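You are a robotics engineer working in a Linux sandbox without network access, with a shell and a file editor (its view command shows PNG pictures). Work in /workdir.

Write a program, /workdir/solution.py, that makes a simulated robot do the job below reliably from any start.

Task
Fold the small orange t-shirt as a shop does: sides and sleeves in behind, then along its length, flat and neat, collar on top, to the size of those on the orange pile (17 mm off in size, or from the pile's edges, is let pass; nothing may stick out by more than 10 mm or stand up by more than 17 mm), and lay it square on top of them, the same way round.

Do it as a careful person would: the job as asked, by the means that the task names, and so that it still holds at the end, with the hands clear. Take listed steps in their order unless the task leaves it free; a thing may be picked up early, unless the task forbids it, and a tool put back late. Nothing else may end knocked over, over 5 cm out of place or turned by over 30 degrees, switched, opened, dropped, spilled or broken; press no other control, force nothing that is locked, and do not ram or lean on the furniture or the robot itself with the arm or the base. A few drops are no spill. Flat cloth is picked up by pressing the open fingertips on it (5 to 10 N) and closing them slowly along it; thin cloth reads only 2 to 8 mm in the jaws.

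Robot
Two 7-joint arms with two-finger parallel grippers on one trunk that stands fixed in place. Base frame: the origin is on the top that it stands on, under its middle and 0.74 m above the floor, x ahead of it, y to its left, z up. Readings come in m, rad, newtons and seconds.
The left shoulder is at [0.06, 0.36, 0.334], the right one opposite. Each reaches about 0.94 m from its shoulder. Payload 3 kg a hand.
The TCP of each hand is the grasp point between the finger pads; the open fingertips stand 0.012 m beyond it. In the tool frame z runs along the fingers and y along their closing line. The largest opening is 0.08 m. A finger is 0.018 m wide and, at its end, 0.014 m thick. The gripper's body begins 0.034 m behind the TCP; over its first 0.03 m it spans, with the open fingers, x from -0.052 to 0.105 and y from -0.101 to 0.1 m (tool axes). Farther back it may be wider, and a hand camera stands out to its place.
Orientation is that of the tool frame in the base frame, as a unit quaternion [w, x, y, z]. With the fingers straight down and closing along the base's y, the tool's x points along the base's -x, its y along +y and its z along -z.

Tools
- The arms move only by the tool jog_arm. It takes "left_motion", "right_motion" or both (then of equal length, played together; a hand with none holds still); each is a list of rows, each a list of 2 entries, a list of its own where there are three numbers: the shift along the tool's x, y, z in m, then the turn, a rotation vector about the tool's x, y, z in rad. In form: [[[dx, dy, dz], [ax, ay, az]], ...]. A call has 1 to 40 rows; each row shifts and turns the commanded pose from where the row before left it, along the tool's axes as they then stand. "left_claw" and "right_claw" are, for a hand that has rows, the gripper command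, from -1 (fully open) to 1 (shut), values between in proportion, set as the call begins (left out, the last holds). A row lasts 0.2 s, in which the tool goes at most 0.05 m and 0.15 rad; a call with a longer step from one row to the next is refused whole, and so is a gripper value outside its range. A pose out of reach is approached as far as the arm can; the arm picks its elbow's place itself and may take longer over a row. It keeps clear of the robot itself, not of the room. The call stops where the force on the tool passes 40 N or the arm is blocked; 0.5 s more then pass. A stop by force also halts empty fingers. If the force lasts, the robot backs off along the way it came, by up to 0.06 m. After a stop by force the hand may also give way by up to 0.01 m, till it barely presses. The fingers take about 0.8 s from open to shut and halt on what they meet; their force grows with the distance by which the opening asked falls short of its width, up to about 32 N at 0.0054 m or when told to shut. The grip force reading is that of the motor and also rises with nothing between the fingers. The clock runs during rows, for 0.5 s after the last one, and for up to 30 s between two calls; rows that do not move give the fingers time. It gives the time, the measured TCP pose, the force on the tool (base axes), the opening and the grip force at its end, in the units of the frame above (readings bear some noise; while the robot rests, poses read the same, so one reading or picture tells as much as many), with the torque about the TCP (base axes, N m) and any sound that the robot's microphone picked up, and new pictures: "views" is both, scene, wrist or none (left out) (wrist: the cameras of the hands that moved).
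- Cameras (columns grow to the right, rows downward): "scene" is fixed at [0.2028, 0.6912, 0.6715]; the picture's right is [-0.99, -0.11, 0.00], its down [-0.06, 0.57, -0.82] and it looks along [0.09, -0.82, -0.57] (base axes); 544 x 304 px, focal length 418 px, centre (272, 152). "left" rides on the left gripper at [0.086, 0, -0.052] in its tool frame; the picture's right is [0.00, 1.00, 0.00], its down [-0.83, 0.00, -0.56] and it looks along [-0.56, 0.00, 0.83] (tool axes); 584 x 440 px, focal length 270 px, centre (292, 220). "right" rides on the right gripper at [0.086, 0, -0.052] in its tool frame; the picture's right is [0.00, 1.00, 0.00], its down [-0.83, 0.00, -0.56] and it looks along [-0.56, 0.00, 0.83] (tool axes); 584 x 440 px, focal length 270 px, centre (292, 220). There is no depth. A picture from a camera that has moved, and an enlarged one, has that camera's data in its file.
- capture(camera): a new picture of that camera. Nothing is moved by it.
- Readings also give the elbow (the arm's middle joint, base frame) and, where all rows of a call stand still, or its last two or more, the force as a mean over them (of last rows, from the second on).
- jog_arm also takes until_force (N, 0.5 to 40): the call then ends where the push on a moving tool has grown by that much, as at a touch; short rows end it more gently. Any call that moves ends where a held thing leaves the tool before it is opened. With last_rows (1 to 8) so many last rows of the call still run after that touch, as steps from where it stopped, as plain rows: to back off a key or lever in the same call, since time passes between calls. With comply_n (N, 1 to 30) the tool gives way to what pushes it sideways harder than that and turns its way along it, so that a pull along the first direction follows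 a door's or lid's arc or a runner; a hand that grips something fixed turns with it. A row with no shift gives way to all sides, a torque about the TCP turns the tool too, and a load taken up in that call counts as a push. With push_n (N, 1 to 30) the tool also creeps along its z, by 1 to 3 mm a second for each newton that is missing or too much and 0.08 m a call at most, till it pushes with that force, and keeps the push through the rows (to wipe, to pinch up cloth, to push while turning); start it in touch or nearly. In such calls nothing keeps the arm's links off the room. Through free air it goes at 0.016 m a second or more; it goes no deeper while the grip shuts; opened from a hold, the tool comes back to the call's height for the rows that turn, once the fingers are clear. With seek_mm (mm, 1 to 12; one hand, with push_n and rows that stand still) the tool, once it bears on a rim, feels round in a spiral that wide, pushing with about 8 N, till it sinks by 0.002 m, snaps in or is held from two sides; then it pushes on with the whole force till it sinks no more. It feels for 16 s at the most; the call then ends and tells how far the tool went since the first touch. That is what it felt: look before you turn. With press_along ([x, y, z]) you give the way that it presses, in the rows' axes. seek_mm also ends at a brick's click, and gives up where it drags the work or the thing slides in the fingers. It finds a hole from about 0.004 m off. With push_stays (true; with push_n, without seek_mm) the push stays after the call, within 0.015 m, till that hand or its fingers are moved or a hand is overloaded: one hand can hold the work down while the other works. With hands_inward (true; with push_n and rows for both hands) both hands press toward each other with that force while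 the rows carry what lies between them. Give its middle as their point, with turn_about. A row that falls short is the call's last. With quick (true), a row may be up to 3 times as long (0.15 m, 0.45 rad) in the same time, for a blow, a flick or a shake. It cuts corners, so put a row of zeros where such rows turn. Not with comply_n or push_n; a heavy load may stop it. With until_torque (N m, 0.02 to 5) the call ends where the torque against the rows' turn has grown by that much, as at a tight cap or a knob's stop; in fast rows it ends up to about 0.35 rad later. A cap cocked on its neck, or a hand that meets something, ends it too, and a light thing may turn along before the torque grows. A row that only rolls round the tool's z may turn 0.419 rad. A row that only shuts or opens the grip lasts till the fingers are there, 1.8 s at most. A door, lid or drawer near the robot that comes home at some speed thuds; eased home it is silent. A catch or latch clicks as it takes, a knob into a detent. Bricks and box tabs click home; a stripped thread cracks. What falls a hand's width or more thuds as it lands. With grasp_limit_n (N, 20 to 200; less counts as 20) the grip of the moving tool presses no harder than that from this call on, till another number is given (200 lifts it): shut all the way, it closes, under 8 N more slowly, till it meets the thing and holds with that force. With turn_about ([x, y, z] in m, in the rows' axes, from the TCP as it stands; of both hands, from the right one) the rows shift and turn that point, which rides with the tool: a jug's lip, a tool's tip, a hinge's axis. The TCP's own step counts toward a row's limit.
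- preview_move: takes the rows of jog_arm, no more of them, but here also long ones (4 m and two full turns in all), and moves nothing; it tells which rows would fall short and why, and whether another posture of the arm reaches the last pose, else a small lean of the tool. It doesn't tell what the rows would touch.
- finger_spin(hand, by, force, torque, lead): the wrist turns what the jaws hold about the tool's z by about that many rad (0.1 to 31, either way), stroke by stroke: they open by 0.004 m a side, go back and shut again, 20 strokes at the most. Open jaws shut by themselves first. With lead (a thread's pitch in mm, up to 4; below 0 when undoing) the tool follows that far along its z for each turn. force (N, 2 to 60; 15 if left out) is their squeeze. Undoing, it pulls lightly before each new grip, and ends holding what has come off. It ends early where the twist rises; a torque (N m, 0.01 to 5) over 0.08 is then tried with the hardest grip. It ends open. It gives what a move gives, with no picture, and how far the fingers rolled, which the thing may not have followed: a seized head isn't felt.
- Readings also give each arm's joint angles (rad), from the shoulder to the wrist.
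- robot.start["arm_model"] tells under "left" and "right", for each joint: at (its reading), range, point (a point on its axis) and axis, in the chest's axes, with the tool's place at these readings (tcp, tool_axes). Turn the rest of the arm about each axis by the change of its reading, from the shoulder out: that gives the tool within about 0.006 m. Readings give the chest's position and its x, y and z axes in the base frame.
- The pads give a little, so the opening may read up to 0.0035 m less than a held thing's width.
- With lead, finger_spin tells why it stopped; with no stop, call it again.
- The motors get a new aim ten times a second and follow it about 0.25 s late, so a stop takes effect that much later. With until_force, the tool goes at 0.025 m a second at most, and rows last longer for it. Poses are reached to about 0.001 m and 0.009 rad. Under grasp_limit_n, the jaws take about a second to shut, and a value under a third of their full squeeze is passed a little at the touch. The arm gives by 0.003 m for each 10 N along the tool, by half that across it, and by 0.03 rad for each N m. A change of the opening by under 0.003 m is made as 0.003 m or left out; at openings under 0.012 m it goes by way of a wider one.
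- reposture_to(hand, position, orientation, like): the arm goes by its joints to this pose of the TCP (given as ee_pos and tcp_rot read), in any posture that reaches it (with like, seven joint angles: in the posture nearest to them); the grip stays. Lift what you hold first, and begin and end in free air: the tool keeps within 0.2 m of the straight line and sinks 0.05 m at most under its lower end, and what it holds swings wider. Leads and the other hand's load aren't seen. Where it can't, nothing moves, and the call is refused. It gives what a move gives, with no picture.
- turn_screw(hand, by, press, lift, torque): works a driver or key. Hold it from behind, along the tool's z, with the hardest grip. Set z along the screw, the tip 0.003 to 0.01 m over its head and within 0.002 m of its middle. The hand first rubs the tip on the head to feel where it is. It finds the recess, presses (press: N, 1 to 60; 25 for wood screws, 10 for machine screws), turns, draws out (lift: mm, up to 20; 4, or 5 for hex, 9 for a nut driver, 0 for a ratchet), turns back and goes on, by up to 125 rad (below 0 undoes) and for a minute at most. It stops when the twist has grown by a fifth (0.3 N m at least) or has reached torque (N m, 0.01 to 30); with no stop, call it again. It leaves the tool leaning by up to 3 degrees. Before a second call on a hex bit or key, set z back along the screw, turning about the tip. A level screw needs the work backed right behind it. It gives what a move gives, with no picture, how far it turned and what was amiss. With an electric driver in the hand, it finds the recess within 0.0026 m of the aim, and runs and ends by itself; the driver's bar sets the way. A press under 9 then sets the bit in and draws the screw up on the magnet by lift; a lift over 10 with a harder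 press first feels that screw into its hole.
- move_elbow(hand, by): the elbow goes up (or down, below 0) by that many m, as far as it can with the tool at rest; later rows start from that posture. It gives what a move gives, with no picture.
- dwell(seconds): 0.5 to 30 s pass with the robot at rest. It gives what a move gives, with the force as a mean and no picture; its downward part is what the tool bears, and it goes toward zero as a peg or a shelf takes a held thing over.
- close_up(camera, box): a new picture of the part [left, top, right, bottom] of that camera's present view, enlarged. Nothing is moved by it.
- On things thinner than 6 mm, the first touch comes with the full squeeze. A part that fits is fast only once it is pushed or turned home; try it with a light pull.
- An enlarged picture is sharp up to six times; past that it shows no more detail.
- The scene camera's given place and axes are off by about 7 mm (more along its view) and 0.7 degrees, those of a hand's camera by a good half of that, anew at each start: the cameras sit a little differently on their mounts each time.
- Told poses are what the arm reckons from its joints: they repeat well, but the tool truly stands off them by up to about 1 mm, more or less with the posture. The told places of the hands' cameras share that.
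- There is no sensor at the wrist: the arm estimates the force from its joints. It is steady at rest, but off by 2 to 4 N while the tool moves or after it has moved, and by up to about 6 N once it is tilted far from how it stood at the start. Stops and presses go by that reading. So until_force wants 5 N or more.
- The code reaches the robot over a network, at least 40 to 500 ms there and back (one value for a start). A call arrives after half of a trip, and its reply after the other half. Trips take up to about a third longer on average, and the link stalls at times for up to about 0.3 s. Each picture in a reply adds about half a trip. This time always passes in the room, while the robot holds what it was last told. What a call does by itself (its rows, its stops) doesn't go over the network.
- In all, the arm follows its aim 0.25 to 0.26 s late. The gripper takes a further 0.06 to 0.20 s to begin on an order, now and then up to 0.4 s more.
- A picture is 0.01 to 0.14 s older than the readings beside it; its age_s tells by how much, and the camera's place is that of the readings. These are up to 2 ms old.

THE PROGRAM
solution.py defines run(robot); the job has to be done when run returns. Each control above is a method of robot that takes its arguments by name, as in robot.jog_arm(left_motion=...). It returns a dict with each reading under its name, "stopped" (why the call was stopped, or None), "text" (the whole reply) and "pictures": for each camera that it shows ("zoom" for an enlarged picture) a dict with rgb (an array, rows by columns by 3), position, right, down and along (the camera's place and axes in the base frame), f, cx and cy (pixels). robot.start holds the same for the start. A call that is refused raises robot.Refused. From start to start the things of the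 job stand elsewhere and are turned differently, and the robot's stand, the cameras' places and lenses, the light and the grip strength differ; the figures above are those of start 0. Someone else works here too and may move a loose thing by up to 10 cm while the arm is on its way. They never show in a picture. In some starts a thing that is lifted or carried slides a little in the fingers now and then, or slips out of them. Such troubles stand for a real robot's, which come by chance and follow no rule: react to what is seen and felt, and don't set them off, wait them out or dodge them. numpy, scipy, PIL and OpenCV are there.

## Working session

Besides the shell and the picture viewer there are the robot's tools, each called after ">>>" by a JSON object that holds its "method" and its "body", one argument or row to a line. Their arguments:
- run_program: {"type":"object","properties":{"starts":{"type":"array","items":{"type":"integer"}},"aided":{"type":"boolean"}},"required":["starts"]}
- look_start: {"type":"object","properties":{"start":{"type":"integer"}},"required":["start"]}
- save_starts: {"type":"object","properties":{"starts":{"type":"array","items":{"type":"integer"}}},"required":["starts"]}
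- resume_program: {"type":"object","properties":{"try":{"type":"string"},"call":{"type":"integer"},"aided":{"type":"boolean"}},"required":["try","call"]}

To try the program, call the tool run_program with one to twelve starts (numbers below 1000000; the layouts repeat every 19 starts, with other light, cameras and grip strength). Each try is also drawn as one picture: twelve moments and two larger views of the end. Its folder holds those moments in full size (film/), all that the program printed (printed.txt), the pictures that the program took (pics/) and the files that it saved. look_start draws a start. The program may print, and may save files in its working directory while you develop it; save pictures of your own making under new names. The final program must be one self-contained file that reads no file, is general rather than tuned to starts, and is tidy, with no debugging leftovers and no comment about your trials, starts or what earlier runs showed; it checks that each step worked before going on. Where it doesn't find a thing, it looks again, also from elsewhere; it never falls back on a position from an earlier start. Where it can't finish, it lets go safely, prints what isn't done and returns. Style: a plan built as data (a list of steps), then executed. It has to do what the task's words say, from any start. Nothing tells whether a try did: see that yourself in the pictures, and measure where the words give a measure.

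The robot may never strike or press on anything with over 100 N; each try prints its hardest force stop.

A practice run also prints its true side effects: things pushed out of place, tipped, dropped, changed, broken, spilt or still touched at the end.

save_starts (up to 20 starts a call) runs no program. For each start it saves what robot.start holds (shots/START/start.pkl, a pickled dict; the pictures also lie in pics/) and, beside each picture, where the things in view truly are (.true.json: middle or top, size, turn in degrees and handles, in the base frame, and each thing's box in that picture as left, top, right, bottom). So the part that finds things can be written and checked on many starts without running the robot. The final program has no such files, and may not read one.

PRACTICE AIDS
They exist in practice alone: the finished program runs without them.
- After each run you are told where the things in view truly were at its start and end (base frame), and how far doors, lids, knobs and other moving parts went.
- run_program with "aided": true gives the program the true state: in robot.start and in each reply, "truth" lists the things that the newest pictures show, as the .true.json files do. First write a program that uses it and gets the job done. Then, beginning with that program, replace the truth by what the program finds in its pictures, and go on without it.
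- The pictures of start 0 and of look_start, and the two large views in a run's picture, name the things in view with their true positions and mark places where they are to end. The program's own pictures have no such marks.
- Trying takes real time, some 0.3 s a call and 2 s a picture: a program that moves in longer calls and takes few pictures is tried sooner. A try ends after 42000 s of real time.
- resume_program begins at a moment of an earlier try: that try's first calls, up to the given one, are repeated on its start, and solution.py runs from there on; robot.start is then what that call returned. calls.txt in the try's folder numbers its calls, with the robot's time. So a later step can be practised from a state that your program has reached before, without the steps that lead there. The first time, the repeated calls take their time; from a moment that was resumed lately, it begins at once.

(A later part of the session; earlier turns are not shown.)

```bash
cd /workdir; cat src/b_vision.py
```

```text
# ---------------------------------------------------------------- seeing

GRID = 0.002                 # of the top views
PILE_TOP = 0.048
PILE_RIM = 0.032             # height of the pile's outline
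LAID_RIM = 0.060             # ... and of that of a shirt on it
CUFF = 0.089                 # length of a sleeve's end

Pile = namedtuple("Pile", "frame length width picture")  # frame: its middle, toward the collars
Edge = namedtuple("Edge", "offset slope wobble")         # a straight side in a frame
Cuff = namedtuple("Cuff", "tip way side")                # its edge runs to the left (1) or right (-1) of `way`
Laid = namedtuple("Laid", "ends sides summit face_up")   # overhangs, those of the sides with their places along


def disc(radius):
    size = 2 * int(round(radius / GRID)) + 1
    return cv2.getStructuringElement(cv2.MORPH_ELLIPSE, (size, size))


def opened(mask, radius):
    return cv2.morphologyEx(mask.astype(np.uint8), cv2.MORPH_OPEN, disc(radius)) > 0


def closed(mask, radius):
    return cv2.morphologyEx(mask.astype(np.uint8), cv2.MORPH_CLOSE, disc(radius),
                            borderType=cv2.BORDER_CONSTANT, borderValue=0) > 0


def patches(mask, least_area):
    """The connected parts of a mask, the largest first."""
    labels, _ = ndimage.label(mask)
    areas = np.bincount(labels.ravel())[1:] * GRID ** 2
    return [labels == index + 1 for index in np.argsort(-areas) if areas[index] >= least_area]


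class Picture:
    """A camera picture with its camera's place in the table frame."""

    def __init__(self, data, axes):
        self.rgb = cv2.GaussianBlur(data["rgb"], (0, 0), 0.7)
        self.focal, self.centre = data["f"], np.array([data["cx"], data["cy"]])
        self.position = axes.T @ np.array(data["position"])
        self.basis = axes.T @ np.array([data["right"], data["down"], data["along"]]).T

    def pixels(self, points):
        seen = (points - self.position) @ self.basis
        return self.centre + self.focal * seen[..., :2] / np.maximum(seen[..., 2:], 1e-3)


class View:
    """A picture redrawn on a grid of points in space, with its colours sorted."""

    def __init__(self, picture, points):
        self.picture, self.points = picture, points
        pixels = (picture.pixels(points) - 0.5).astype(np.float32)
        self.rgb = cv2.remap(picture.rgb, pixels[..., 0], pixels[..., 1], cv2.INTER_LINEAR)
        self.seen = np.all((pixels >= 0) & (pixels <= np.array(picture.rgb.shape[1::-1]) - 1), -1)
        red, green, blue = np.moveaxis(self.rgb.astype(np.float32) + 3, -1, 0)
        self.blueness = (blue - red) / (blue + red)
        least_red = np.where(red > 250, 0.1, 0.19)   # overexposed orange turns yellow
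        self.orange = self.seen & ((red - green) / (red + green) > least_red) & (self.blueness < -0.34)
        self.lightness = green + blue

    def print_share(self, part):
        """How much of a part of the shirt shows its print."""
        return (self.blueness[part] > -0.25).mean()

    def cloth(self):
        """Orange cloth with its print, without specks."""
        return opened(ndimage.binary_fill_holes(self.orange), 0.004)


class TopView(View):
    """The table from above, to scale at a given height."""

    def __init__(self, picture, z):
        x, y = np.meshgrid(np.arange(-0.15, 1.0, GRID), np.arange(-0.65, 0.2, GRID), indexing="ij")
        super().__init__(picture, np.stack([x, y, np.full_like(x, z)], -1))
        self.z = z

    def shows(self, place, radius):
        return self.seen[np.linalg.norm(self.points[..., :2] - place[:2], axis=-1) < radius].all()

    def hidden_by(self, pile):
        """Where the pile appears in this view."""
        camera, mask = self.picture.position, np.zeros(self.seen.shape, np.uint8)
        corners = np.array([pile.frame.at(a * (pile.length / 2 + 0.012), b * (pile.width / 2 + 0.012), z)
                            for a in (-1, 1) for b in (-1, 1) for z in (0.006, PILE_TOP)])
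        shown = camera + (corners - camera) * (self.z - camera[2]) / (corners[:, 2:] - camera[2])
        cells = ((shown - self.points[0, 0])[:, 1::-1] / GRID).astype(np.int32)
        return cv2.fillConvexPoly(mask, cv2.convexHull(cells), 1) > 0


class Shape:
    """The outline of the shirt in a top view."""

    def __init__(self, view, mask):
        self.view, self.mask = view, mask
        self.points = view.points[mask][:, :2]
        self.middle = level(self.points.mean(0))

    def tip(self, direction, allowed=None):
        """The outermost point toward a direction, and the way that the cloth points there."""
        points = self.points if allowed is None else self.points[allowed]
        reach = points @ direction[:2]
        tip = points[reach > reach.max() - 0.003].mean(0)
        around = self.points[np.linalg.norm(self.points - tip, axis=1) < 0.05]
        return level(tip), heading(bearing(tip - around.mean(0)))

    def angle_at(self, corner):
        """The angle that the cloth fills around a corner."""
        return 360 * (np.linalg.norm(self.points - corner[:2], axis=1) < 0.05).sum() * GRID ** 2 / (np.pi * 0.05 ** 2)

    def outline(self):
        """Points of the outline at even steps of GRID, counterclockwise."""
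        contours = cv2.findContours(self.mask.astype(np.uint8), cv2.RETR_EXTERNAL, cv2.CHAIN_APPROX_NONE)[0]
        columns, rows = max(contours, key=len)[:, 0].T
        points = ndimage.gaussian_filter1d(self.view.points[rows, columns, :2], 1, axis=0, mode="wrap")
        run = np.cumsum(np.linalg.norm(points - np.roll(points, 1, 0), axis=1))
        return np.column_stack([np.interp(np.arange(0, run[-1], GRID), run, values, period=run[-1]) for values in points.T])

    def round_from(self, corner, distance):
        """The point of the outline a distance on from a corner."""
        outline = self.outline()
        index = np.linalg.norm(outline - corner[:2], axis=1).argmin() + int(round(distance / GRID))
        return level(outline[index % len(outline)])

    def cuffs(self):
        """Sleeve ends, the clearest first: straight edges of a cuff's length between square corners.

        Each is given by its upper corner, which has less cloth around it, and the way that this points.
        """
        outline, found = self.outline(), []
        for first in range(len(outline)):
            for count in range(40, 55, 2):
                run = outline[np.arange(first - 8, first + count + 9) % len(outline)]
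                edge = run[8:-8]
                before, along, after = bearing(edge[0] - run[0]), bearing(edge[-1] - edge[0]), bearing(run[-1] - edge[-1])
                turns = wrap(along - before), wrap(after - along)
                if min(turns) > 40:
                    bow = np.abs((edge - edge[0]) @ heading(along + 90)[:2]).max()
                    square = np.minimum(turns, 75).sum() - 2 * max(max(turns) - 95, 0)
                    misfit = 8000 * bow + 2000 * max(abs(span(edge[-1] - edge[0]) - CUFF) - 0.005, 0)
                    found.append((square - misfit, edge[0], edge[-1], along))
        cuffs = []
        for _, begin, end, along in sorted((cuff for cuff in found if cuff[0] > 100), key=lambda cuff: -cuff[0]):
            around = [np.linalg.norm(self.points - corner, axis=1) for corner in (begin, end)]
            upper = int((around[1] < 0.06).sum() < (around[0] < 0.06).sum())
            way = heading(along + (-135, -45)[upper])
            tip = self.tip(way, around[upper] < 0.015)[0]
            whole = self.view.shows(begin, 0.012) and self.view.shows(end, 0.012)
            if whole and all(span(tip - other) > 0.11 for other, _, _ in cuffs):
                cuffs.append(Cuff(tip, way, 1 - 2 * upper))
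        return cuffs

    def edge(self, frame, side, low, high):
        """The left (-1) or right (1) side between two distances along a frame."""
        along, across = frame.local(self.points)
        stations = np.arange(low, high, 0.005)
        slices = [across[np.abs(along - station) < 0.0025] for station in stations]
        if min(len(part) for part in slices) == 0:
            raise Setback("the shirt does not lie where it should")
        outermost = np.array([side * (side * part).max() for part in slices])
        slope, offset = theilslopes(outermost, stations, method="joint")[:2]
        return Edge(offset, slope, np.abs(outermost - offset - slope * stations).max())

    def ends(self, frame, half_width):
        """Where the cloth begins and ends along a frame, within a band around its axis."""
        along, across = frame.local(self.points)
        slices = [along[np.abs(across - station) < 0.0025]
                  for station in np.arange(-half_width, half_width, 0.005)]
        if min(len(part) for part in slices) == 0:
            raise Setback("the shirt does not lie where it should")
        return (np.percentile([part.min() for part in slices], 35),
                np.percentile([part.max() for part in slices], 85))


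def shift_between(first, second):
    """By how much the table appears shifted in one picture against another from the same place."""
    views, margin = [TopView(picture, 0.006) for picture in (first, second)], 15
    shared = cv2.erode((views[0].seen & views[1].seen).astype(np.uint8), disc(0.04))
    inner = np.s_[margin:-margin, margin:-margin]
    before, after = (np.clip(view.blueness, -0.4, 0.2) for view in views)
    misfit = cv2.matchTemplate(after, before[inner], cv2.TM_SQDIFF, mask=shared[inner].astype(np.float32))
    return GRID * (np.array(np.unravel_index(misfit.argmin(), misfit.shape)) - margin)


def find_mat(picture):
    """The turn of the mat in the table frame, y of the table's open edge beside it, and x of its end."""
    view = TopView(picture, 0.0)
    lit = view.seen & (view.lightness > 30)
    blue = lit & (view.blueness > np.percentile(view.blueness[lit], 96) - 0.14)
    parts = patches(opened(blue, 0.008), 0.01)
    if not parts:
        raise Setback("the mat is not in view")
    points = view.points[np.any(parts, 0)][:, :2]
    angle = cv2.minAreaRect(points.astype(np.float32))[2]
    middle, rim = points[:, 0].mean(), points[:, 1].min()
    band = np.abs(view.points[:, 0, 0] - middle) < 0.1
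    beyond = (view.points[0, :, 1] < rim - 0.012) & (view.points[0, :, 1] > rim - 0.08)
    profile = np.median(view.blueness[band][:, beyond], 0)
    drop = ndimage.gaussian_filter1d(profile, 1.5, order=1)
    bare = patches(opened(view.seen & (np.abs(view.blueness - profile[-6:].mean()) < 0.07), 0.008), 0.01)
    if not bare:
        raise Setback("the table is not in view")
    end = np.percentile(view.points[bare[0]][:, 0], 99.7)
    return wrap(angle, 90), float(view.points[0, beyond, 1][np.argmax(drop)]), float(end)


def find_pile(picture, angle_before=None):
    """The folded shirts: an orange rectangle with white print near its fold, or None."""
    view = TopView(picture, PILE_RIM)
    cloth = ndimage.binary_fill_holes(closed(view.orange, 0.006))
    best, most = None, 0.002
    for core in patches(opened(cloth, 0.045), 0.015):
        mask = opened(cloth & (cv2.dilate(core.astype(np.uint8), disc(0.05)) > 0), 0.008)
        mask = max(patches(mask, 0.0), key=lambda part: (part & core).sum())
        centre, size, angle = cv2.minAreaRect(view.points[mask][:, :2].astype(np.float32))
        white = mask & ~view.orange & (view.lightness > 1.6 * np.median(view.lightness[mask]))
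        boxy = mask.sum() * GRID ** 2 > 0.76 * size[0] * size[1] and max(size) < 0.29
        if boxy and white.sum() * GRID ** 2 > most:
            frame = Frame(centre, angle if size[0] > size[1] else angle + 90)
            if frame.local(view.points[white])[0].mean() > 0:
                frame = frame.turned(180)
            if angle_before is not None:
                frame = Frame(centre, angle_before + wrap(angle - angle_before, 90))
            best, most = Pile(frame, max(size), min(size), picture), white.sum() * GRID ** 2
    return best


def find_shirt(picture, pile, near=None, z=0.006):
    """The loose shirt: the largest cloth beside the pile, or the one next to a place."""
    view = TopView(picture, z)
    cloth = view.cloth()
    if pile is not None:
        cloth &= ~view.hidden_by(pile)
    shapes = [Shape(view, part & cloth) for part in patches(closed(cloth, 0.018), 0.005)]
    shapes = [shape for shape in shapes if shape.middle[0] < 0.6 or pile is None]
    if not shapes:
        raise Setback("the shirt is not in view")
    if near is None:
        return shapes[0]
    return min(shapes, key=lambda shape: np.linalg.norm(shape.points - near[:2], axis=1).min())


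def find_lowest(pictures, hand):
    """The lowest point of the shirt that hangs from a place, by two level views of it."""
    sideways, z = np.meshgrid(np.arange(-0.16, 0.16, GRID), hand[2] - np.arange(0.24, 0.55, GRID), indexing="ij")
    normals, heights = [], []
    for picture in pictures:
        side = heading(bearing(hand - picture.position) + 90)
        view = View(picture, level(hand) + sideways[..., None] * side + z[..., None] * UP)
        parts = patches(opened(closed(view.orange, 0.004), 0.004), 0.002)
        if not parts:
            raise Setback("the shirt is not seen to hang from the hand")
        points = view.points[parts[0]]
        lowest = points[points[:, 2] < points[:, 2].min() + 0.006].mean(0)
        normals.append(heading(bearing(lowest - picture.position) + 90)[:2])
        heights.append(lowest[2])
    offsets = [normal @ picture.position[:2] for normal, picture in zip(normals, pictures)]
    return level(np.linalg.solve(normals, offsets), np.mean(heights))


def find_top(pictures, pile):
    """The inner part of the shirt on the pile, drawn at the heights where two pictures of it agree."""
    along, across = np.meshgrid(np.arange(-0.1, 0.1, GRID), np.arange(-0.084, 0.084, GRID), indexing="ij")
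    ground = pile.frame.at(along[..., None], across[..., None])
    levels, misfits = np.arange(PILE_TOP, 0.11, 0.001), []
    for z in levels:
        first, second = (np.log(View(picture, ground + z * UP).lightness) for picture in pictures)
        difference = first - second
        misfits.append(cv2.GaussianBlur(np.abs(difference - cv2.GaussianBlur(difference, (0, 0), 4)), (0, 0), 3))
    height = ndimage.grey_opening(ndimage.median_filter(levels[np.argmin(misfits, axis=0)], 7), 7)
    return View(pictures[0], (ground + height[..., None] * UP)[8:-8, 8:-8])


def find_laid(pictures, pile):
    """How the shirt lies on the pile, by pictures from above the pile's left and right side."""
    outlines = [np.array(pile.frame.local(find_shirt(picture, None, pile.frame.origin, LAID_RIM).points))
                for picture in pictures]
    ends = np.mean([(-along.min(), along.max()) for along, _ in outlines], 0) - pile.length / 2
    sides = [(along[side * across > (side * across).max() - 0.004].mean(), (side * across).max() - pile.width / 2)
             for side, (along, across) in zip((-1, 1), outlines)]
    top = find_top(pictures, pile)
    highest = ndimage.uniform_filter(top.points[..., 2], 7).argmax()
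    return Laid(ends, sides, top.points.reshape(-1, 3)[highest], top.print_share(top.seen) > 0.08)
```

```bash
cd /workdir; sed -n 1,380p src/c_job.py
```

```text
# ---------------------------------------------------------------- the job

LENGTH = 0.425               # the flat shirt, from hem to collar
HALF_BODY = 0.155            # ... from its middle to a side seam
HALF_SPAN = 0.25             # ... and to the tip of a sleeve
SLEEVE_ALONG = 0.315         # from the hem to the tip of a sleeve
HEM_GRIP, SLEEVE_GRIP = 0.018, 0.315  # from the hem to the hands that hold one side
SHOULDER_IN = 0.184          # from the tip of a sleeve to where the side fold meets the shoulder
DIAGONAL = 0.52              # from the tip of a sleeve to the far corner of the hem
LEAST_HANG = 0.487           # of the shirt that is held by one of these
BITE = 0.027                 # of cloth from an edge that a pinch takes in
FOLD_BITE = 0.032            # ... and of the folded shirt, to get all its plies
FOLD_ROUND = 0.009           # by which a side fold bulges beyond its line
HALF_GRIP = 0.071            # from the folded shirt's middle to each of the hands that hold one end
PILE_X = (0.55, 0.59)        # where both hands reach the pile
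SPREAD = 0.011               # by which the folded shirt widens while it hangs
BOARD_HALF = 0.115           # of the board under the pile, across
HIGHEST = 0.082              # of the shirt on the pile
TRAILING = 31                # the bearing in which the shirt is drawn out from the right hand
MOST_LAYINGS = 4             # of the spread shirt, before it is picked up anew
MOST_MISSES = 3              # pinches in vain, before a step is given up
MOST_SETBACKS = 40           # ... and steps in vain, before the job is
PATIENCE = 2400              # seconds after which a step is not tried again

HANGING = point(0.15, -0.28, 0.63)
PARKED = {LEFT: (point(0.62, 0.08, 0.32), facing(-30)),
          RIGHT: (point(0.03, -0.60, 0.30), facing(-20))}

Step = namedtuple("Step", "name action again_from")
Corner = namedtuple("Corner", "tip way angle is_cuff")
Flat = namedtuple("Flat", "frame length hem_corner sleeve_tip fault")


class Job:
    """What is known of the table, and where the work is to be done on it."""

    def __init__(self, robot):
        self.rig = Rig(robot, table_angle=45.0)
        self.table_edge = None       # y of the open edge
        self.clear_to = None         # x up to which the table is needed
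        self.site = None             # hem's middle of the flat shirt, toward the collar
        self.strip_site = None       # the same once both sides are folded
        self.pile = None
        self.pushed = 0.0            # how far the board is from its own place
        self.lead = None             # the corner to pick up next if no sleeve's end shows
        self.by_cuff = False         # whether the shirt was picked up by a sleeve's end that showed
        self.hang = None             # from the right hand down to the shirt's lowest corner
        self.drawing_yaw = None      # of that hand, for this corner to trail
        self.drawings = 0            # how often the shirt has been drawn out by the present hold
        self.flat = None             # the shirt as last seen flat
        self.layings = 0             # how often it has been laid along the first fold
        self.packet = None           # fold's middle of the folded shirt, toward the collar
        self.on_pile = False
        self.tidyings = 0            # how often it has been tidied there
        self.neat = False            # whether it was seen to lie square there

    def choose_sites(self, table_end):
        """Work as near the open edge as may be, where both arms have room, and leave room for the pile."""
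        self.clear_to = min(0.58, table_end - 0.18)
        edge, end = max(self.table_edge, -0.39), self.clear_to
        sleeve = Frame(point(end - 0.405, edge + 0.022), 171)
        self.site = Frame(sleeve.at(-SLEEVE_ALONG, HALF_SPAN), sleeve.angle)
        self.strip_site = Frame(point(end - 0.11, edge + 0.10), 180)

    @property
    def half_strip(self):
        """From the shirt's middle to where its sides are folded."""
        return (self.pile.width - SPREAD) / 2

    def park(self, *hands):
        for hand in hands:
            if np.linalg.norm(self.rig.position(hand) - PARKED[hand][0]) > 0.01:
                self.rig.travel(hand, *PARKED[hand])

    def on_table(self, place, margin=0.04):
        return point(place[0], max(place[1], self.table_edge + margin), place[2])

    def see_shirt(self, hand, centre, half, height, yaw, slant=0.0, z=0.006):
        """Look for the shirt at a place; where it isn't seen, once more from higher up."""
        try:
            return find_shirt(self.rig.look(hand, centre, half, height, yaw, slant), self.pile, centre, z)
        except Setback:
            return find_shirt(self.rig.look(hand, centre, 0.45, 0.5, yaw, slant), self.pile, centre, z)

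    def see_pile(self):
        """Find the pile anew from straight above it, widening the view if it has gone."""
        for half, height in ((0.2, 0.34), (0.4, 0.5), (0.2, 0.34)):
            frame = self.pile.frame
            found = find_pile(self.rig.look(LEFT, frame.origin, half, height, frame.angle - 90), frame.angle)
            if found is not None:
                self.pile = found
                if span(found.frame.origin - frame.origin) < 0.04:
                    return found
        raise Setback("the pile is not in view")


def survey(job):
    """Find the mat, the table's edge and the pile, and choose where to fold."""
    rig = job.rig
    rig.shift({hand: [0 * UP] for hand in HANDS}, opening=0.08)
    job.park(RIGHT)
    for centre in (point(0.40, -0.18), point(0.55, -0.12), point(0.45, -0.28)):
        picture = rig.look(LEFT, centre, 0.6, 0.55, -90)
        job.pile = find_pile(picture)
        if job.pile is not None:
            break
    else:
        raise Setback("the pile is not in view")
    angle, job.table_edge, table_end = find_mat(picture)
    if abs(angle) > 2:
        rig.axes = turn(UP, angle) @ rig.axes
        raise Setback("the table stands turned")
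    job.choose_sites(table_end)
    job.park(LEFT)


def align_cameras(job):
    """Find how far each hand's camera is off its told place: turned about, it shows the table shifted."""
    rig = job.rig
    for hand, centre, yaws in ((LEFT, point(0.36, -0.26), (-135, 45)), (RIGHT, point(0.3, -0.2), (100, -80))):
        pictures, rotations = zip(*[(rig.look(hand, centre, 0.3, 0.3, yaw), rig.rotation(hand)) for yaw in yaws])
        error = np.linalg.lstsq((rotations[0] - rotations[1])[:2], shift_between(*pictures), rcond=None)[0]
        if np.linalg.norm(error) > 0.014:
            raise Setback("the shirt moved between two pictures")
        rig.camera_error[hand] += error
        job.park(LEFT)


def near_side(pile):
    """The x of the pile's nearest corner."""
    return min(pile.frame.at(end * pile.length / 2, -pile.width / 2)[0] for end in (-1, 1))


def find_heap(job):
    return job.see_shirt(RIGHT, point(0.24, -0.2), 0.45, 0.52, 0)


def bring_into_reach(job):
    """If the shirt lies at the robot's foot, press on it and slide it out onto the mat."""
    rig, goal = job.rig, point(min(0.255, near_side(job.pile) - 0.12), -0.14)
    middle = find_heap(job).middle
    if middle[0] < min(goal[0] - 0.02, 0.2):
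        lead = 0.03 * heading(bearing(goal - middle))
        rig.travel(RIGHT, level(middle + lead, 0.16), facing(bearing(lead)))
        rig.move({RIGHT: [(level(middle + lead, 0.07), None)]})
        rig.move({RIGHT: [(level(middle + lead, 0.025), None)]}, step=0.005, until_force=8)
        rig.press([RIGHT], 6)
        rig.move({RIGHT: [(level(goal + lead, rig.position(RIGHT)[2]), None)]}, step=0.015, push_n=6)
        rig.shift({RIGHT: [0.12 * UP]})


def can_pinch(job, points):
    """Which of these places the right hand gets to, clear of the edge, the robot and the pile."""
    def beyond(place, distance):
        return np.linalg.norm(points[..., :2] - place[:2], axis=-1) > distance

    shoulder = job.rig.shoulder(RIGHT)
    return ((points[..., 1] > job.table_edge + 0.012) & beyond(point(0, 0), 0.17)
            & beyond(shoulder, 0.295) & ~beyond(shoulder, 0.73) & beyond(job.pile.frame.origin, 0.19))


def choose_corner(job, shirt):
    """The tip of a sleeve if one shows; else the corner last noted, or the one farthest out."""
    allowed = can_pinch(job, shirt.points)
    if not allowed.any():
        raise Setback("the shirt lies out of reach")
    for tip, way, side in shirt.cuffs():
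        if can_pinch(job, tip):
            return Corner(tip, heading(bearing(way) - 20 * side), 90, True)
    if job.lead is not None:
        near = allowed & (np.linalg.norm(shirt.points - job.lead.tip[:2], axis=1) < 0.035)
        if near.any():
            return job.lead._replace(tip=shirt.tip(job.lead.way, near)[0])
    offsets = shirt.points[allowed] - shirt.middle[:2]
    tip, way = shirt.tip(heading(bearing(max(offsets, key=span))), allowed)
    return Corner(tip, way, shirt.angle_at(tip), False)


def pick_up(job):
    """Lift the shirt by one corner with the right hand."""
    rig = job.rig
    shirt = find_heap(job)
    centre = point(min(shirt.middle[0], 0.3), shirt.middle[1])
    size = np.abs(shirt.points - centre[:2]).max()
    shirt = job.see_shirt(RIGHT, centre, 1.2 * size + 0.07, min(0.2 + 1.2 * size, 0.52), 0, z=0.003)
    job.lead = tip, way, _, job.by_cuff = choose_corner(job, shirt)
    yaw = max(closing_yaw(way, -15), -82)
    rig.travel(RIGHT, level(tip, 0.12), facing(yaw))
    rig.pinch_corner(RIGHT, tip, way, yaw)
    job.lead, job.drawings = None, 0
    inward = 0.05 * heading(bearing(shirt.middle - tip))
    rig.move({RIGHT: [(level(tip, 0.04), facing(yaw)), (level(tip + inward, 0.08), facing(yaw))]})
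    rig.travel(RIGHT, level(shirt.middle, 0.35), facing(yaw))


def hang_up(job):
    job.park(LEFT)
    job.rig.travel(RIGHT, HANGING, facing(yaw_of(job.rig.rotation(RIGHT))))


def push_board(job, distance):
    """Slide the board with the pile away from the robot, or toward it, by its edge."""
    rig, start = job.rig, job.pile.frame
    way = np.sign(distance) * start.across
    yaw, lean, z, play = (bearing(-way), 33, 0.017, 0.034) if job.on_pile else (start.angle + 90, 8, 0.0155, 0.031)
    rotation = leaning(facing(yaw), -way, lean)
    begin = start.origin - (BOARD_HALF + 0.04) * way + z * UP
    hand, near = LEFT, rig.reaches(LEFT, begin + 0.14 * UP, rotation) and rig.reaches(LEFT, begin, rotation)
    if distance < 0 and not near:
        begin, play = begin + 0.014 * way + 0.038 * start.along, play - 0.014
    if distance > 0 and not near and job.on_pile:
        hand = RIGHT
        job.park(LEFT)
    if distance < 0:
        rig.travel(hand, level(start.origin, 0.2), rotation)
        rig.move({hand: [(begin + 0.12 * UP, None), (begin + 0.06 * UP, None)]})
    else:
        rig.travel(hand, begin + 0.14 * UP, rotation)
        rig.move({hand: [(begin + 0.06 * UP, rotation)]})
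    if rig.move({hand: [(begin, None)]}, step=0.005, until_force=12):
        rig.shift({hand: [0.12 * UP]})
        raise Setback("the fingers met something beside the board")
    rig.move({hand: [(begin + (play + abs(distance)) * way, None)]}, step=0.012)
    rig.shift({hand: [-0.02 * way, -0.03 * way + 0.15 * UP]})
    if hand == RIGHT:
        job.park(RIGHT)
    job.pile = job.pile._replace(frame=Frame(start.origin + abs(distance) * way, start.angle))
    job.pushed += (job.see_pile().frame.origin - start.origin) @ start.across


def room_lacking(job):
    """How far the board must slide for the hands to clear the pile at the hem."""
    return (job.clear_to - near_side(job.pile)) / job.pile.frame.across[0]


def make_room(job):
    if room_lacking(job) > 0:
        job.see_pile()
        if room_lacking(job) > 0.005:
            push_board(job, room_lacking(job) + 0.005)
        if room_lacking(job) > 0.015:
            raise Setback("the pile is still in the way")
    job.park(LEFT)


def see_hanging(job):
    """Find the shirt's lowest corner, and how the hand must be turned for it to trail."""
    rig, hand = job.rig, job.rig.position(RIGHT)
    pictures = [rig.picture(LEFT, level(hand, 0.13) + 0.33 * heading(side), facing(side + 180, 56), [150, 160, 434, 440])
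                for side in (20, -25)]
    rig.check_grips()
    lowest = find_lowest(pictures, hand)
    yaw = yaw_of(rig.rotation(RIGHT)) + TRAILING - bearing(lowest - hand) + (0, 40)[job.drawings]
    job.hang, job.drawing_yaw = hand[2] - lowest[2], np.clip(wrap(yaw - 105) + 105, -75, 195)
    job.park(LEFT)


def draw_out(job):
    """Lower the hanging shirt on a shallow path, so that its lowest corner trails behind."""
    rig, hand, touch = job.rig, facing(job.drawing_yaw), point(0.38, -0.19)
    start, end = (touch + min(job.hang / (DIAGONAL - 0.02), 1) * (place - touch)
                  for place in (point(0.54, -0.09, 0.6), job.on_table(point(0.1, -0.35, 0.19))))
    rig.travel(RIGHT, HANGING, hand)
    rig.move({RIGHT: [(start, hand)]}, calm=True, rest=2)
    rig.move({RIGHT: [(level(start + ahead * (end - start), start[2] + down * (end - start)[2]), hand)
                      for ahead, down in ((0.25, 0.1), (0.5, 0.3), (0.75, 0.6), (1, 1))]})
    job.drawings += 1


def see_corner(job, hand, guess, toward, yaw):
    """The outermost corner of the cloth toward a bearing."""
    shirt = job.see_shirt(hand, guess, 0.2, 0.3, yaw, slant=18)
    tip, way = shirt.tip(heading(toward), shirt.points[:, 0] < max(job.clear_to, shirt.middle[0]))
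    if tip[1] < job.table_edge + 0.012:
        raise Setback("the corner hangs over the table's edge")
    way = heading(toward + np.clip(wrap(bearing(way) - toward), -35, 35))
    return Corner(tip, way, shirt.angle_at(tip), any(span(tip - cuff.tip) < 0.03 for cuff in shirt.cuffs()))


def take_hem_corner(job):
    """Pinch the trailing corner. Where that is a sleeve's end, the shirt is to be picked up by it instead."""
    corner = see_corner(job, LEFT, point(0.4, -0.17), TRAILING, -59)
    gap = span(corner.tip - job.rig.position(RIGHT))
    if job.hang > LEAST_HANG and (corner.angle > 135 or gap < 0.32) and job.drawings == 1:
        return hang_up
    if gap < 0.27 or corner.is_cuff and not (job.by_cuff and job.hang > LEAST_HANG):
        job.lead = corner
        raise Setback("the right hand does not hold a sleeve's end")
    job.rig.pinch_corner(LEFT, corner.tip, corner.way, closing_yaw(corner.way, -59))


def lay_doubled(job):
    """Stretch the diagonal and lay the shirt down doubled, with a free sleeve trailing."""
    rig, line, way = job.rig, heading(-82), heading(8)
    gap = min(np.linalg.norm(rig.position(LEFT) - rig.position(RIGHT)), 0.37)
    start, twist = point(0.21, -0.07, 0.38), closing_yaw(line, max(job.drawing_yaw, 0)) + 10
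    turned = {LEFT: facing(-12), RIGHT: facing(twist - 10)}
    rig.follow([{LEFT: (place, facing(yaw)), RIGHT: (place + gap * heading(toward), facing(yaw + twist))}
                for place, yaw, toward in ((point(0.42, -0.08, 0.24), -50, -140), (point(0.36, -0.06, 0.36), -30, -115),
                                           (start, -10, -82))])
    for hand in HANDS:
        rig.raise_elbow(hand)
    rig.move({RIGHT: [(start + 0.45 * line, None)]}, step=0.005, until_force=6)
    gap = span(rig.position(RIGHT) - rig.position(LEFT)) - 0.015
    path = [level(start + ahead * way, z) for ahead, z in ((0.0, 0.33), (0.06, 0.29), (0.17, 0.2))]
    rig.move({LEFT: [(place, turned[LEFT]) for place in path + [point(0.47, -0.06, 0.12)]],
              RIGHT: [(place + gap * line, turned[RIGHT]) for place in path]
              + [(point(0.46, -0.44, 0.12), turned[RIGHT])]}, step=0.035)
    rig.move({RIGHT: [(job.on_table(point(0.44, -0.42, 0.045)), None)]}, step=0.035)
    rig.release({RIGHT: 0.005 * line}, opening=0.04)
    rig.raise_elbow(LEFT)


def take_other_sleeve(job):
    """Pinch the trailing sleeve. Where the left hand holds something else, the shirt is to be picked up by it anew."""
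    corner = see_corner(job, RIGHT, point(0.25, -0.16), 151, 40)
    gap = span(corner.tip - job.rig.position(LEFT))
    if gap < 0.2 or job.hang < LEAST_HANG - 0.012 * (corner.is_cuff and gap > 0.24):
        job.lead = corner
        raise Setback("the left hand does not hold the hem's corner")
    job.rig.pinch_corner(RIGHT, corner.tip, corner.way, closing_yaw(corner.way, 40))
    job.layings = 0


def lay_flat(job):
    """Hang the shirt by one side, lay it out and fold that side over in the same sweep."""
    rig, site = job.rig, job.site
    upright = facing(site.angle - 180)
    grips = {LEFT: (HEM_GRIP, HALF_BODY - BITE), RIGHT: (SLEEVE_GRIP, HALF_SPAN - BITE)}
    drop = HALF_SPAN - HALF_BODY
    # Turning the sleeve keeps the collar from curling under.
    twists = {LEFT: 0, RIGHT: 55}
    # Way left to its place in the spread shirt, height, lean and part of the turn of the hand that has the sleeve.
    sweep = [(0.343, 0.515, 0, 1), (0.583, 0.505, 0, 1), (0.583, 0.465, 0, 1), (0.458, 0.425, 0, 1),
             (0.253, 0.31, 10, 1), (0.115, 0.215, 24, 0.4)]
    stations = [{hand: (site.at(grips[hand][0], grips[hand][1] - short + lower * min(short / 0.25, 1), z - lower),
                        leaning(facing(site.angle - 180 + part * twists[hand]), -site.across, lean * (hand == RIGHT)))
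                 for hand, lower in ((LEFT, drop), (RIGHT, 0.0))} for short, z, lean, part in sweep]
    # Place across the shirt, height and lean of the left hand and of the right while they fold.
    hem_end, sleeve_end = (2 * job.half_strip - 2 * FOLD_ROUND - grips[hand][1] for hand in HANDS)
    fold = [((0.095, 0.085, 0), (0.137, 0.175, 28)), ((0.10, 0.05, 0), (0.115, 0.135, 26)),
            ((0.08, 0.045, 3), (0.035, 0.11, 18)), ((hem_end + 0.01, 0.033, 6), (sleeve_end + 0.03, 0.065, 15)),
            ((hem_end, 0.024, 8), (sleeve_end, 0.028, 15))]
    stations += [{hand: (site.at(grips[hand][0], across, z), leaning(upright, -site.across, lean))
                  for hand, (across, z, lean) in zip(HANDS, row)} for row in fold]
    rise = {hand: (level(0.7 * rig.position(hand) + 0.3 * stations[0][hand][0], 0.18), None) for hand in HANDS}
    rig.follow([rise] + stations[:2], rest=1)
    rig.follow(stations[2:], step=0.032)
    rig.release({hand: -0.02 * site.across for hand in HANDS})
    job.layings += 1


def read_flat(job, shirt):
    """Measure the shirt that lies with one side folded; `fault` tells what is wrong with it."""
    site = job.site
    hem, _ = shirt.ends(site, 0.05)
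    fold = shirt.edge(site, 1, hem + 0.04, hem + 0.32)
    frame = Frame(site.at(hem, fold.offset + fold.slope * hem - job.half_strip),
                  site.angle - np.degrees(np.arctan(fold.slope)))
    hem, top = shirt.ends(frame, 0.06)
    frame = Frame(frame.at(hem, 0), frame.angle)
    seam = shirt.edge(frame, -1, 0.05, 0.18)
    corner = np.array(frame.local(shirt.tip(heading(frame.angle + 135))[0]))
    sleeve = np.array(frame.local(shirt.tip(heading(frame.angle + 70))[0]))
    along, across = frame.local(shirt.view.points)
    chest = (along > 0.13) & (along < 0.31) & (np.abs(across + 0.01) < 0.06)
    faults = {
        "it lies face up": shirt.view.print_share(chest) > 0.006,
        "its length is off": not -0.015 < top - hem - LENGTH < 0.03,
        "the fold is crooked": fold.wobble > 0.012 or abs(seam.slope) > 0.22,
        "the fold is off its line": not -0.033 < seam.offset + 0.12 * seam.slope + HALF_BODY < 0.022,
        "the hem's corner is tucked in": span(corner - (0.0, seam.offset)) > 0.04,
        "the sleeve is not spread": span(sleeve - (SLEEVE_ALONG, seam.offset + 0.3 * seam.slope - 0.1)) > 0.05}
    return Flat(frame, top - hem, corner, sleeve, ", ".join(fault for fault, found in faults.items() if found))


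def see_flat(job):
    job.park(RIGHT)
```

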